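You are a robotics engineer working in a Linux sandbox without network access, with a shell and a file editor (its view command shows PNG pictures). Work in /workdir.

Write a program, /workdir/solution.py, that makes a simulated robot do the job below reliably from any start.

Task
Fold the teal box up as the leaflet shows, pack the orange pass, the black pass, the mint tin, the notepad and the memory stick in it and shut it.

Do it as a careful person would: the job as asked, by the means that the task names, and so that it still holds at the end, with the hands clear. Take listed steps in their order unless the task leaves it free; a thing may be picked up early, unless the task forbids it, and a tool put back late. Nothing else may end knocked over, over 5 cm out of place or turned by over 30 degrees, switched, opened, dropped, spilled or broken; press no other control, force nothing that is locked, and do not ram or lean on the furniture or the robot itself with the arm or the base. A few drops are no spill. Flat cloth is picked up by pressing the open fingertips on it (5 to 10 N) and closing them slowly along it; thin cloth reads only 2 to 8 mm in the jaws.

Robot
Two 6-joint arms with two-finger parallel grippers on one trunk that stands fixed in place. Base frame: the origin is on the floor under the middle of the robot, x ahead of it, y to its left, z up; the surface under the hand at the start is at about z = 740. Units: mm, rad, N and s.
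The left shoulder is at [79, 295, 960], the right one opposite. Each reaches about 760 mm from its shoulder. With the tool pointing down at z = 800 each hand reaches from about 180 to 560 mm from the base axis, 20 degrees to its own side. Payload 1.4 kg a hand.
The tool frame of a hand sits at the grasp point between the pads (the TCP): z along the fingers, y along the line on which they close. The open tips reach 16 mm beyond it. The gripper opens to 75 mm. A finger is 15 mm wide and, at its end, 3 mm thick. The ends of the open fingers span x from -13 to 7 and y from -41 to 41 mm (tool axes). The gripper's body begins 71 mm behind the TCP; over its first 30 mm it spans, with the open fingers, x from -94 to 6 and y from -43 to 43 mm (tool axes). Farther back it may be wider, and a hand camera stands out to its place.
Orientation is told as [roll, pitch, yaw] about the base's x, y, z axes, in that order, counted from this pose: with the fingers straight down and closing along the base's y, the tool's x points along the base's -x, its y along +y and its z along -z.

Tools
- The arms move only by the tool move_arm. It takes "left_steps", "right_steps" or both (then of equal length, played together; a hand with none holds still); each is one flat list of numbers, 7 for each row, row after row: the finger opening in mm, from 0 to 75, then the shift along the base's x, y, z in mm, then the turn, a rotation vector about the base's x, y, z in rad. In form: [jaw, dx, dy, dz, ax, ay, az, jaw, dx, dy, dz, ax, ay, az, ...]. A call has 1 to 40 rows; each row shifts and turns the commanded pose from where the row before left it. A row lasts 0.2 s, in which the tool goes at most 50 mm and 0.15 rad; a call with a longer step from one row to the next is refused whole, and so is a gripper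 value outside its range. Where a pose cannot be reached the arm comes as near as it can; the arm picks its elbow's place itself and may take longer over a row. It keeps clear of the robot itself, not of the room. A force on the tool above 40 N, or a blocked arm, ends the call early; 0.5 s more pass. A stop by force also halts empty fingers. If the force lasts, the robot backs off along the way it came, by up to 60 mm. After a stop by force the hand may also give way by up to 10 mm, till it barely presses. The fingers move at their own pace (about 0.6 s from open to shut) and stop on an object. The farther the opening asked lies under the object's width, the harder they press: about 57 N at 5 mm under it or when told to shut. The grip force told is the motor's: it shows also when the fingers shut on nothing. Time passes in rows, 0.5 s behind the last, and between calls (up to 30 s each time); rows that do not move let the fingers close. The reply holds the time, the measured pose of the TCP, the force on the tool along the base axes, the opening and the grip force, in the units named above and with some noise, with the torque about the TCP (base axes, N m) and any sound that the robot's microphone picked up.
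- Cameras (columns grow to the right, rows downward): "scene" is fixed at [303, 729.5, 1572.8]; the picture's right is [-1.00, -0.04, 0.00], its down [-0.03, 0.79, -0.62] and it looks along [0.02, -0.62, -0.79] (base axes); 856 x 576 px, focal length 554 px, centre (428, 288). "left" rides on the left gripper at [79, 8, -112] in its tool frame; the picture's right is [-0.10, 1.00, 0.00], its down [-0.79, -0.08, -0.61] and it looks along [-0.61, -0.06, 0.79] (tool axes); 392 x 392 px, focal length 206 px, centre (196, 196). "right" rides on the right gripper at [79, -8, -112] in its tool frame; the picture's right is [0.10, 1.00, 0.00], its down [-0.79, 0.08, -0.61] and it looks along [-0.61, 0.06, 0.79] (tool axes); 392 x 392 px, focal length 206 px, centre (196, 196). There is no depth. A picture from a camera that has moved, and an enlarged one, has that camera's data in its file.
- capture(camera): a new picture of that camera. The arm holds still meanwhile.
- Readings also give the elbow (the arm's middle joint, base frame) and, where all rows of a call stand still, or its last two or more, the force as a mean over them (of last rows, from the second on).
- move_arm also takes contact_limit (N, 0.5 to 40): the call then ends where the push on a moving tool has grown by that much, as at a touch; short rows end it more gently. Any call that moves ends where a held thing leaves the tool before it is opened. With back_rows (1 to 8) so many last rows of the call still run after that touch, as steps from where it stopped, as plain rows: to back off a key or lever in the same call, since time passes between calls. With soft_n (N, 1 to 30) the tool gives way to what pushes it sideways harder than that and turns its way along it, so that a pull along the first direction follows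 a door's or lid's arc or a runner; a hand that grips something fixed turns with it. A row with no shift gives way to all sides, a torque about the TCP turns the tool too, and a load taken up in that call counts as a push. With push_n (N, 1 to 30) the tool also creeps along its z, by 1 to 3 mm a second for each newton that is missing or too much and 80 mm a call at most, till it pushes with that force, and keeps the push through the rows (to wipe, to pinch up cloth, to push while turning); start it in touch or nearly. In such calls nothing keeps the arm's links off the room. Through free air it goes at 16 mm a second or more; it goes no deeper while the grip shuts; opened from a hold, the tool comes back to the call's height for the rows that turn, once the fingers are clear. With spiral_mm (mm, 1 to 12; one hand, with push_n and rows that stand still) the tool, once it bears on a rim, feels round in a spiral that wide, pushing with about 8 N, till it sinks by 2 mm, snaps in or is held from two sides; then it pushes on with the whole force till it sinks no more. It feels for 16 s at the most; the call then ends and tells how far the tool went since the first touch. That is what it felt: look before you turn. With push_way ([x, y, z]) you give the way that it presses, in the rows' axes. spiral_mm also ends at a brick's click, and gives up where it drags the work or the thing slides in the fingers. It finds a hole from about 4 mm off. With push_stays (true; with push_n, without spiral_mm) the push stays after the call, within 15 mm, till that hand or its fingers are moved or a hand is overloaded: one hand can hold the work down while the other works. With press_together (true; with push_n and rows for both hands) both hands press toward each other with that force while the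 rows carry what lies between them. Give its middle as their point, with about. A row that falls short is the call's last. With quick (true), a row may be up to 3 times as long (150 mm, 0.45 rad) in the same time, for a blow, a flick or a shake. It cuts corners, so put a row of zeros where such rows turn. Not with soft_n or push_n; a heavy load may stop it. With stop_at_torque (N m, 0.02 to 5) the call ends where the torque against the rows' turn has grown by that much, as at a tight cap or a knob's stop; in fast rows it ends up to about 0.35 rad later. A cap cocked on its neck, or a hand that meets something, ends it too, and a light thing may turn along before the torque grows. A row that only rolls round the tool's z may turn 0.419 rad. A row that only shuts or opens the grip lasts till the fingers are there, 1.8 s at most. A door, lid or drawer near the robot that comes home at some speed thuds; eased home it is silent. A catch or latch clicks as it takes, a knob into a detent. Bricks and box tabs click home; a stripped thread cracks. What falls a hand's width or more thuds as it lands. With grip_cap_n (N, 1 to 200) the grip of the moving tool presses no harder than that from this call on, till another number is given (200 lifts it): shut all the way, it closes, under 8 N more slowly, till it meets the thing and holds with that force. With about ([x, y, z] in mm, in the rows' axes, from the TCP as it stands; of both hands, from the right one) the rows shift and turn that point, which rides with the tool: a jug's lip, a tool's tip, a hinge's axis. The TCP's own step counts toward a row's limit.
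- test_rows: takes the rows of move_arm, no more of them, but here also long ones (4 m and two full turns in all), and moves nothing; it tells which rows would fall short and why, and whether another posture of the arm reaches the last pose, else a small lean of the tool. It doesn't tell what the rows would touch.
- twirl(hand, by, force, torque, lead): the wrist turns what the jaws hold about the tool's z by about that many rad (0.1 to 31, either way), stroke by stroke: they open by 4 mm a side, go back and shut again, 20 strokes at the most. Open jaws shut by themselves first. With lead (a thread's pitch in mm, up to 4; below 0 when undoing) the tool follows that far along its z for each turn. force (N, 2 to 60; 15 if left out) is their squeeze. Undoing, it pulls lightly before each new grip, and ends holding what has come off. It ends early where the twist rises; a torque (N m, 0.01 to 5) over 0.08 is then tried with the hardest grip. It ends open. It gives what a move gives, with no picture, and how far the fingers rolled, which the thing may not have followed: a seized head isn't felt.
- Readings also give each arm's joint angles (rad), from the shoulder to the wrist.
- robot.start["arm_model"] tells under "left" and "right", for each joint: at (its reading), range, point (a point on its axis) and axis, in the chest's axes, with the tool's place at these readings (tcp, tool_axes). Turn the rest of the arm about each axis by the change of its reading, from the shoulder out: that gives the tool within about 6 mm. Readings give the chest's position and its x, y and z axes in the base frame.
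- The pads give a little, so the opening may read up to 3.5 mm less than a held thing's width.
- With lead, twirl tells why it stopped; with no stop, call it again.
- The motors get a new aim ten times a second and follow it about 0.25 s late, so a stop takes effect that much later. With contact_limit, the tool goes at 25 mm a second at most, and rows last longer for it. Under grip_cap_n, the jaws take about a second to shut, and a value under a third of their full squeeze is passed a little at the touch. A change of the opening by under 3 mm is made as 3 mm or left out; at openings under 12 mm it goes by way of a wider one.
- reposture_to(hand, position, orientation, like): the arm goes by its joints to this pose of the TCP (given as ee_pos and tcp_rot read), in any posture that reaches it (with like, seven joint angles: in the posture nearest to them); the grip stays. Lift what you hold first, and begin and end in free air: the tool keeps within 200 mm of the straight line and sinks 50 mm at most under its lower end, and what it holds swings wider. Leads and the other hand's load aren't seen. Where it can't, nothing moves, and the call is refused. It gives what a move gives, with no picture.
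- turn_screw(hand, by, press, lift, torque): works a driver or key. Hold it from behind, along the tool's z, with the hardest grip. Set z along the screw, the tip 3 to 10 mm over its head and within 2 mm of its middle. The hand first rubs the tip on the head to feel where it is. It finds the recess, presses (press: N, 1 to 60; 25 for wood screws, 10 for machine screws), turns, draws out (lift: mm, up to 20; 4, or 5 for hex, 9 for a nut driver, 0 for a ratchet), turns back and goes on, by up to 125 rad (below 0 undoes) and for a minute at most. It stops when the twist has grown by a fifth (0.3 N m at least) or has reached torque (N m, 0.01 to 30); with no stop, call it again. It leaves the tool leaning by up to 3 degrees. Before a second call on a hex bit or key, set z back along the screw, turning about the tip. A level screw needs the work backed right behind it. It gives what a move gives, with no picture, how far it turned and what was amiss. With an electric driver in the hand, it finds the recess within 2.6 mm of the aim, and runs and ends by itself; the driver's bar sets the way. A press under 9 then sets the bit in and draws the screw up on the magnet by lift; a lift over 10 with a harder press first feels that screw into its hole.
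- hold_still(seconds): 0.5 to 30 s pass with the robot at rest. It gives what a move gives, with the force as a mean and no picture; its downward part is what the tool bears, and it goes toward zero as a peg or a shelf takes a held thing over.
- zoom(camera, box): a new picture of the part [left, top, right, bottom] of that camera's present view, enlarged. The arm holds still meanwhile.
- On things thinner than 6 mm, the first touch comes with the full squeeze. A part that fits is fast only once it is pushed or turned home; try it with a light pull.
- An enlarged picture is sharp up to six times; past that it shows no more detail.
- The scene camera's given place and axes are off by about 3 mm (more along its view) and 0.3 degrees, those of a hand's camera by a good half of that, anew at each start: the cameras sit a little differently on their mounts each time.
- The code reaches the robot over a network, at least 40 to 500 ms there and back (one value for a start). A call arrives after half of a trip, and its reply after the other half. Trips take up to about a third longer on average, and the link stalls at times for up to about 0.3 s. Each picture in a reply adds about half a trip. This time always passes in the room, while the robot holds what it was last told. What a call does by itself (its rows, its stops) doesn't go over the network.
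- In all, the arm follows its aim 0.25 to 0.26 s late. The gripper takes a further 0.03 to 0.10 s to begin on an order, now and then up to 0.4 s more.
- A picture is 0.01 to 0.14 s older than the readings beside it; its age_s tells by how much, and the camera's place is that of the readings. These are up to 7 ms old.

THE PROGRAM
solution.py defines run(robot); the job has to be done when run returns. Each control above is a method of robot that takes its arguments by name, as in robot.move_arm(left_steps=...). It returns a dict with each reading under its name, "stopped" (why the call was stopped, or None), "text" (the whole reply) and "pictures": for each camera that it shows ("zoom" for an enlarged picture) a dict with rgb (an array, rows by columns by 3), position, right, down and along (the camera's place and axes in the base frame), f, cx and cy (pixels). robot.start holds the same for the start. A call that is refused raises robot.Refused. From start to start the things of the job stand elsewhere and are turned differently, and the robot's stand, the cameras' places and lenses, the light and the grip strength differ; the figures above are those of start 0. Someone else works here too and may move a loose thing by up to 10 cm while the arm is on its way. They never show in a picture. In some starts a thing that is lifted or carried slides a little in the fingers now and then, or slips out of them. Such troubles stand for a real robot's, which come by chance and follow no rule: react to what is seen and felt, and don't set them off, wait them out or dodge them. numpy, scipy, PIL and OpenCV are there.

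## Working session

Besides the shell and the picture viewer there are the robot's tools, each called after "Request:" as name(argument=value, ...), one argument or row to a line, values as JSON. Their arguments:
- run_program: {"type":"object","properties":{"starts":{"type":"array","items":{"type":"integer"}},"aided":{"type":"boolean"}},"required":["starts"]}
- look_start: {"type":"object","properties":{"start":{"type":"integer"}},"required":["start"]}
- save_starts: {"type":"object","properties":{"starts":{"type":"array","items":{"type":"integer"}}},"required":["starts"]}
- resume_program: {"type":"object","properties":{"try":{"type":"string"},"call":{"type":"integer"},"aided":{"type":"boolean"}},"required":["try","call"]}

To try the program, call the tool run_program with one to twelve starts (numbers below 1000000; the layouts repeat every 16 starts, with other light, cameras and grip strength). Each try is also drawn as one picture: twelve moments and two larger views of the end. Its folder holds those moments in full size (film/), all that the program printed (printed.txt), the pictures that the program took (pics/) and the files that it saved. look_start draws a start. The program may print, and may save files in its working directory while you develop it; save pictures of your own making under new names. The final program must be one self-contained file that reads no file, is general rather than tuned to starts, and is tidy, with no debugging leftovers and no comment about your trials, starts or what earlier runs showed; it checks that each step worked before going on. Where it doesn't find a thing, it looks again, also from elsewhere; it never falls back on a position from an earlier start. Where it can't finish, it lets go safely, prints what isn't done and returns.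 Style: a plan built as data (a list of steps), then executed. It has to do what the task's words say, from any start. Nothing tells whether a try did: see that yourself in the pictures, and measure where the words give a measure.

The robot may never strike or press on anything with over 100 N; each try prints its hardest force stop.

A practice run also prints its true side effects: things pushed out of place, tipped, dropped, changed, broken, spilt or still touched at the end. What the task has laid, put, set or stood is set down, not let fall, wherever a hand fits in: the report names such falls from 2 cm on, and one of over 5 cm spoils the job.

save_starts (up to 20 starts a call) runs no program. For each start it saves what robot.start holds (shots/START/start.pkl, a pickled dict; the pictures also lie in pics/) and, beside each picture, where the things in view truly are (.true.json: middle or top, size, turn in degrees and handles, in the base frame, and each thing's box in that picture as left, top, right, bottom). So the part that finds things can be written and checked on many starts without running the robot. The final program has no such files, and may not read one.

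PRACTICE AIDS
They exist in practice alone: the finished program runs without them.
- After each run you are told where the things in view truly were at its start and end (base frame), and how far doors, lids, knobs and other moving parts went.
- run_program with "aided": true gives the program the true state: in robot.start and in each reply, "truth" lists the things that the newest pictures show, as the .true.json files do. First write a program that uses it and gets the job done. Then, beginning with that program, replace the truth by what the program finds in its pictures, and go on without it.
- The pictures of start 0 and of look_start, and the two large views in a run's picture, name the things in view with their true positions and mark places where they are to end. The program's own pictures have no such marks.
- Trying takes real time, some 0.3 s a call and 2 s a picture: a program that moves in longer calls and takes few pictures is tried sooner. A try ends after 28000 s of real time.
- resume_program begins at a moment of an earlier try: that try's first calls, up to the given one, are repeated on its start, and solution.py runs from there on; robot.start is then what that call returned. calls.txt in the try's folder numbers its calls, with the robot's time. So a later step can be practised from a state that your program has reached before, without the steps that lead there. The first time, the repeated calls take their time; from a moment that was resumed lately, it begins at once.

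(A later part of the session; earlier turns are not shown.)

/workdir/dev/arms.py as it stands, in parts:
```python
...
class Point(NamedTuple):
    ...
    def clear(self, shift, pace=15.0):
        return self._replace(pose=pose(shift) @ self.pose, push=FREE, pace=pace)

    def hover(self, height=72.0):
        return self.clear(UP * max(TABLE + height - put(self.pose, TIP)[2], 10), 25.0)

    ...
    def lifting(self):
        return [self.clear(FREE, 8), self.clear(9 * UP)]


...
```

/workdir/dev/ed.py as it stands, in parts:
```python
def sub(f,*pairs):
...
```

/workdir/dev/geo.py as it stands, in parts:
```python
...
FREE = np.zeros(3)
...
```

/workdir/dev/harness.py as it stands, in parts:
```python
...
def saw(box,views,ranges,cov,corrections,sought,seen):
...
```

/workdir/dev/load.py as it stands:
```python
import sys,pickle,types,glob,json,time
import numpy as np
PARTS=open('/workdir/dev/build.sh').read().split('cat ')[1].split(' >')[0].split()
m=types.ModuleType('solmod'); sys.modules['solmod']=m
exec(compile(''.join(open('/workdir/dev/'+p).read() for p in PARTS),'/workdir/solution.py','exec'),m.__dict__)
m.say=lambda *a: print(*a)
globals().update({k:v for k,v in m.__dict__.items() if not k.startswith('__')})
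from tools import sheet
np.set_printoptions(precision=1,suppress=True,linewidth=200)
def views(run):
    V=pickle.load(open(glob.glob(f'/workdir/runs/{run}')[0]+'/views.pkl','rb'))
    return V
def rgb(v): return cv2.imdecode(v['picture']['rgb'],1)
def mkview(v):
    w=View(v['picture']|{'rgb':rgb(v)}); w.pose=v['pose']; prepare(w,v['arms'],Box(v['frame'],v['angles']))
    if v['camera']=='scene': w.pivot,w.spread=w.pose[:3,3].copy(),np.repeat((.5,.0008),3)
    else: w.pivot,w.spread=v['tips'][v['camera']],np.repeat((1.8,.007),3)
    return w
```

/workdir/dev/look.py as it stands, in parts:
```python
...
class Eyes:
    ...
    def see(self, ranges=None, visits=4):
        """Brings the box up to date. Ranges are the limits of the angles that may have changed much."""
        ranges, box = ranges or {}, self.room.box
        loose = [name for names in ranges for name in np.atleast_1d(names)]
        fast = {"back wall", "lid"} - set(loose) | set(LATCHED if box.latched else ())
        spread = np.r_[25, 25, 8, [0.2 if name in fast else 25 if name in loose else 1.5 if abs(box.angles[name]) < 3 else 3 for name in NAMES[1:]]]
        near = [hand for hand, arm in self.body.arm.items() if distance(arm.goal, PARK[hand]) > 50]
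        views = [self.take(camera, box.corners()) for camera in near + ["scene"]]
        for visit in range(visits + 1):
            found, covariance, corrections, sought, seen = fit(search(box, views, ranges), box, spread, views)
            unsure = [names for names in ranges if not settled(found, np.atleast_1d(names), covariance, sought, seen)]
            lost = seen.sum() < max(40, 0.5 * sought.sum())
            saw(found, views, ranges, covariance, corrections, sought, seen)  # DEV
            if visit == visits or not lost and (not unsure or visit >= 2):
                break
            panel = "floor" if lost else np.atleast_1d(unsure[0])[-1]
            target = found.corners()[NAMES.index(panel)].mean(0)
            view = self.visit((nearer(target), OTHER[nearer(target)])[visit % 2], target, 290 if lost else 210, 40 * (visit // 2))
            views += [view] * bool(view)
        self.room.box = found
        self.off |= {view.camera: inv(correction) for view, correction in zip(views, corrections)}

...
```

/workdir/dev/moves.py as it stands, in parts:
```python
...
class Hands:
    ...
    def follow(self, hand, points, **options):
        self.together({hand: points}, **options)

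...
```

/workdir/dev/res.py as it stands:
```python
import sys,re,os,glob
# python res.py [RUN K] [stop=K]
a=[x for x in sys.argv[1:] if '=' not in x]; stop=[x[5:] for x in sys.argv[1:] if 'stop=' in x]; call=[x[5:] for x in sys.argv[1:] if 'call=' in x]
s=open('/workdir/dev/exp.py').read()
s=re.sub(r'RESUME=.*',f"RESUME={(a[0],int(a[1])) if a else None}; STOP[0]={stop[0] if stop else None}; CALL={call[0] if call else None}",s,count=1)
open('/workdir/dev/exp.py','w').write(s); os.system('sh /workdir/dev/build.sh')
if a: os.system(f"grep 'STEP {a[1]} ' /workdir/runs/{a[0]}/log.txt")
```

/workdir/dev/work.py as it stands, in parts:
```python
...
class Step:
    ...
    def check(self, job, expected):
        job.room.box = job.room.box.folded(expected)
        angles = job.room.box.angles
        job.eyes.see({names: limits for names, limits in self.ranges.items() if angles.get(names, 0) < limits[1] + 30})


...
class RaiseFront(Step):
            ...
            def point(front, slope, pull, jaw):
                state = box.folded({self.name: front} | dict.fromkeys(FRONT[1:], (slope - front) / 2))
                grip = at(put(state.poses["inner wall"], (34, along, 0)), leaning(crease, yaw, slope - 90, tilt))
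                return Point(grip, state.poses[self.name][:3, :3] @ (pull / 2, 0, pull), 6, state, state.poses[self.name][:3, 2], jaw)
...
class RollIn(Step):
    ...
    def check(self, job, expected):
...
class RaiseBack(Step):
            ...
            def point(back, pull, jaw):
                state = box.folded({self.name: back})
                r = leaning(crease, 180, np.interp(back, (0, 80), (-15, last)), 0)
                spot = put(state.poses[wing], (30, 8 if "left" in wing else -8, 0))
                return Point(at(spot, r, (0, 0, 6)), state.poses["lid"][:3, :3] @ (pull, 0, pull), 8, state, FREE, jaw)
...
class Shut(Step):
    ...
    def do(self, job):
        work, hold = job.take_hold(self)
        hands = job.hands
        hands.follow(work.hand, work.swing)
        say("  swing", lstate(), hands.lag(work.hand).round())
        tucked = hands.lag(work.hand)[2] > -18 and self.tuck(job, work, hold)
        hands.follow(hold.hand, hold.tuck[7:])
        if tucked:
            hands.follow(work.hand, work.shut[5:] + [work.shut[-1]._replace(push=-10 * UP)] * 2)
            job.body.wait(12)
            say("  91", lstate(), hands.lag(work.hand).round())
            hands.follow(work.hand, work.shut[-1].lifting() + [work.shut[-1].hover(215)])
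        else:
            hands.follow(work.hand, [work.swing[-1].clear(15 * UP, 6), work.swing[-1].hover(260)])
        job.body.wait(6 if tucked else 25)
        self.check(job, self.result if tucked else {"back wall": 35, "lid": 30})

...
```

```bash
cd /workdir/dev; python - <<'E'
from ed import sub
sub('work.py',('''            hands.follow(work.hand, work.shut[-1].lifting() + [work.shut[-1].hover(215)])''','''        self.check(job, self.result if tucked else'''),
'''            hands.follow(work.hand, work.shut[-1].lifting())
        hands.follow(work.hand, [point.clear(FREE) for point in (work.come + work.swing)[::-1]])
''')
sub('look.py','''            saw(found, views, ranges, covariance, corrections, sought, seen)  # DEV
''','''            saw(found, views, ranges, covariance, corrections, sought, seen)  # DEV
            self.room.box = found
''','''            views += [view] * bool(view)
        self.room.box = found
''','''            views += [view] * bool(view)
''')
E
cat ed.py; grep -n -A16 'work, hold = job.take_hold(self)' work.py | tail -18; python res.py; time ./py dry.py 0,1,2,3,4,5,6,7 > /tmp/dry0.txt 2>&1 & (cd /workdir/dev; sleep 2; timeout 560 ./py dry.py 8,9,10,11,12,13,14,15 > /tmp/dry1.txt 2>&1); wait; cat /tmp/dry0.txt /tmp/dry1.txt
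```

```text
def sub(f,*pairs):
    s=open(f).read()
    for a,b in zip(pairs[::2],pairs[1::2]):
        if isinstance(a,tuple):
            i=s.index(a[0]); j=s.index(a[1],i) if a[1] else len(s); s=s[:i]+b+s[j:]
        else:
            assert s.count(a)==1,(s.count(a),a); s=s.replace(a,b)
    open(f,'w').write(s)
--
591:        work, hold = job.take_hold(self)
592-        hands = job.hands
593-        hands.follow(work.hand, work.swing)
594-        say("  swing", lstate(), hands.lag(work.hand).round())
595-        tucked = hands.lag(work.hand)[2] > -18 and self.tuck(job, work, hold)
596-        hands.follow(hold.hand, hold.tuck[7:])
597-        if tucked:
598-            hands.follow(work.hand, work.shut[5:] + [work.shut[-1]._replace(push=-10 * UP)] * 2)
599-            job.body.wait(12)
600-            say("  91", lstate(), hands.lag(work.hand).round())
601-            hands.follow(work.hand, work.shut[-1].lifting())
602-        hands.follow(work.hand, [point.clear(FREE) for point in (work.come + work.swing)[::-1]])
603-        self.check(job, self.result if tucked else {"back wall": 35, "lid": 30})
604-
605-    def tuck(self, job, work, hold):
606-        """Brings the lid down while a finger pushes the flap in, the farther the longer it stands on the wall. Tells if it went in."""
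607-        hands = job.hands
0 Rs98 Rs77 [395,-120,10:100] Ls96 Ls89 [435,-120,0:100] Lf80 Lb75 [335,-90,10:100] Rf80 Rb65 [375,-120,10:100] T100 [375,-120,0:100] Lf80 Lb75 [355,-90,0:100] Rf80 Rb65 F71 F48 Rw100 [395,-90,0:100] Lw100 Fl100 Rw74 Lw100 [395,-60,0:100] B90 ora100 bla92 min100 not92 mem92 Lid100 66s
1 mem>52 bring520,489 [335,-30,-10:100] Rs96 Rs84 [395,0,20:100] Ls98 Ls88 [435,0,-10:100] Lf80 Lb75 [335,0,0:100] Rf80 Rb65 [375,-30,0:100] T100 Lf80 Lb75 Rf80 Rb65 F66 F44 Rw100 [395,-30,0:100] Lw100 Fl100 Rw100 Lw100 B96 ora100 bla92 min100 not92 mem92 Lid100 60s
2 mem>76 bring395,474 [355,-120,10:100] Rs98 Rs87 [415,-120,20:100] Ls100 Ls96 [455,-90,10:100] Lf80 Lb72 [375,-120,10:100] Rf80 Rb65 T100 [375,-120,0:100] Lf80 Lb75 [355,-120,10:100] Rf80 Rb65 F67 F48 Rw100 [435,-90,10:100] Lw98 Fl98 Rw96 Lw98 [395,-60,10:100] B88 ora100 bla84 min100 not-100 not>83 bring495,439 not92 mem92 Lid100 64s
3 bla-100 bring513,-508 mem>84 bring470,404 Rs100 Rs79 Ls72 Ls61 [435,-180,0:100] Lf80 Lb75 [335,-180,10:100] Rf80 Rb65 [375,-150,10:100] T100 [375,-180,0:100] Lf80 Lb75 [335,-180,10:100] Rf57 Rb65 [335,-180,0:100] F71 F48 Rw96 [415,-180,10:100] Lw99 Fl95 Rw68 Lw99 [355,-90,-10:100] B96 ora100 bla92 min-100 min>25 bring270,404 min79 not73 mem92 Lid100 57s
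4 bla>-3 bring520,-443 not>38 bring520,414 ora>100 [395,-150,0:96] Rs77 Rs65 [515,-150,-10:96] Ls46 Ls79 Lf80 Lb59 min>92 [395,-30,0:96] Rf75 Rb65 T100 [395,-60,0:100] Lf80 Lb75 [395,0,0:100] Rf80 Rb65 F53 [395,0,-10:100] F45 [395,0,0:100] Rw100 [395,0,-20:100] Lw39 Fl98 [395,0,0:100] Rw100 [415,60,-20:100] Lw43 [395,0,0:100] B96 ora100 bla92 min100 not92 mem92 Lid100 55s
5 Rs66 Rs74 [415,-90,20:100] Ls97 Ls96 [415,-90,10:100] Lf80 Lb54 [355,-60,10:100] Rf80 Rb65 [375,-90,10:100] T100 [375,-90,0:100] Lf80 Lb75 [355,-90,0:100] Rf80 Rb65 F71 F48 Rw100 [395,-90,0:100] Lw100 Fl100 Rw74 Lw100 [395,-60,0:100] B89 ora66 bla92 min65 not-100 not>81 bring420,429 not92 mem92 Lid100 61s
6 bla-100 bring613,-275 bla-100 bring573,-206 min>76 bring395,647 mem-100 bring635,414 mem-100 bring565,454 mem>35 [375,120,0:92] Rs85 Rs71 [495,120,20:92] Ls70 Ls82 Lf80 Lb75 [375,60,0:92] Rf80 Rb69 [375,60,-10:100] T28 Lf80 Lb55 [375,30,0:100] Rf80 Rb65 [395,0,0:100] F66 [395,0,-10:100] F45 [375,30,-10:100] Rw96 [395,30,-20:100] Lw54 Fl98 [375,30,-10:100] Rw96 [395,30,-20:100] Lw54 [375,30,0:100] B96 ora100 bla26 min92 not100 mem92 Lid92 79s
7 mem>76 bring395,596 [375,-150,0:100] Rs98 Rs89 [435,-150,10:100] Ls100 Ls92 [435,-120,0:100] Lf80 Lb75 [355,-60,10:100] Rf80 Rb65 [375,-120,10:100] T100 [375,-120,0:100] Lf80 Lb75 [355,-90,0:100] Rf80 Rb65 F71 F48 Rw100 [375,-60,-10:100] Lw100 Fl100 [355,-60,-10:100] Rw96 [375,-30,-10:100] Lw100 B96 ora100 bla92 min100 not92 mem92 Lid82 69s
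8 bla-100 bring527,-493 mem>84 bring395,405 Rs96 Rs77 [435,-180,0:100] Ls100 Ls92 Lf80 Lb75 [335,-150,0:100] Rf78 Rb65 [375,-150,10:100] T100 [375,-150,0:100] Lf80 Lb75 [355,-150,10:100] Rf57 Rb65 [355,-120,10:100] F67 F48 Rw100 [415,-120,10:100] Lw99 Fl100 Rw96 Lw99 [395,-60,10:100] B88 ora100 bla81 min100 not92 mem92 Lid100 65s
9 [355,-60,-20:100] Rs96 Rs84 [435,-90,-10:100] Ls96 Ls82 Lf80 Lb75 [335,-60,0:100] Rf80 Rb65 [375,-60,0:100] T100 Lf80 Lb75 Rf76 Rb65 F66 F48 Rw100 [435,-30,0:100] Lw96 Fl100 [395,-30,0:100] Rw100 [335,-30,-20:100] Lw98 B96 ora90 bla92 min79 not100 mem92 Lid73 58s
10 bla-100 bring547,-261 Rs100 Rs96 [355,180,160:100] Ls100 Ls85 ora>100 [335,180,170:100] Lf80 Lb65 [435,180,180:100] Rf80 Rb75 [375,150,170:100] T100 [355,150,170:100] Lf80 Lb65 [375,150,180:100] Rf80 Rb75 F71 F48 [495,150,160:100] Rw96 Lw64 Fl70 Rw96 Lw64 [335,90,180:100] B47 ora65 bla60 min84 not84 mem100 Lid100 64s
11 Rs68 Rs67 [415,0,20:100] Ls96 Ls88 not>100 [435,0,10:100] Lf80 Lb75 [335,30,-10:100] Rf80 Rb73 [375,0,-10:100] T37 [395,30,-10:100] Lf80 Lb75 [355,0,-10:100] Rf57 Rb65 F66 [375,0,-10:100] F48 Rw76 Lw100 Fl100 Rw75 Lw100 B96 ora75 bla92 min92 not100 mem92 Lid82 63s
12 [375,-150,0:100] Rs98 Rs89 ora>100 [415,-180,10:100] Ls100 Ls92 min>100 [415,-90,10:100] Lf80 Lb54 [355,-60,10:100] Rf80 Rb65 [375,-120,10:100] T100 [375,-120,0:100] Lf80 Lb75 [355,-90,0:100] Rf80 Rb65 F71 F48 Rw100 [395,-90,0:100] Lw100 Fl100 [375,-90,0:100] Rw98 Lw59 B88 ora100 bla92 min100 not92 mem84 Lid100 50s
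13 [355,-150,20:100] Rs100 Rs85 [375,-120,20:100] Ls91 Ls89 not>100 [435,-90,10:100] Lf80 Lb62 [355,-60,10:100] Rf80 Rb65 [375,-120,10:100] T100 [375,-120,0:100] Lf80 Lb75 [355,-90,0:100] Rf80 Rb65 F71 F48 Rw100 [395,-90,0:100] Lw100 Fl100 Rw74 Lw100 [395,-60,0:100] B89 ora100 bla84 min100 not92 mem92 Lid100 60s
14 bla-100 bring636,-290 bla-100 bring556,-290 not>76 bring395,638 [335,60,-20:96] Rs90 Rs84 [435,90,20:96] Ls100 Ls85 Lf80 Lb62 [335,60,-10:96] Rf80 Rb73 [375,60,-10:100] T62 Lf80 Lb55 Rf80 [355,0,-10:100] Rb65 F66 [375,0,-10:100] F48 Rw76 [395,30,-10:100] Lw98 Fl100 [375,30,-10:100] Rw96 [395,60,-10:100] Lw100 B80 ora100 bla84 min76 not92 mem92 Lid82 65s
15 [355,-90,-10:100] Rs98 Rs84 [415,-90,20:100] Ls97 Ls96 [435,-60,10:100] Lf80 Lb75 [335,-90,10:100] Rf80 Rb65 [375,-90,10:100] T100 [375,-90,0:100] Lf80 Lb75 [355,-90,0:100] Rf80 Rb65 F71 F48 Rw100 [395,-90,0:100] Lw100 Fl100 Rw74 Lw100 [395,-60,0:100] B90 ora100 bla92 min100 not92 mem92 Lid100 66s
real	8m32.614s
user	8m25.087s
sys	0m0.676s
```

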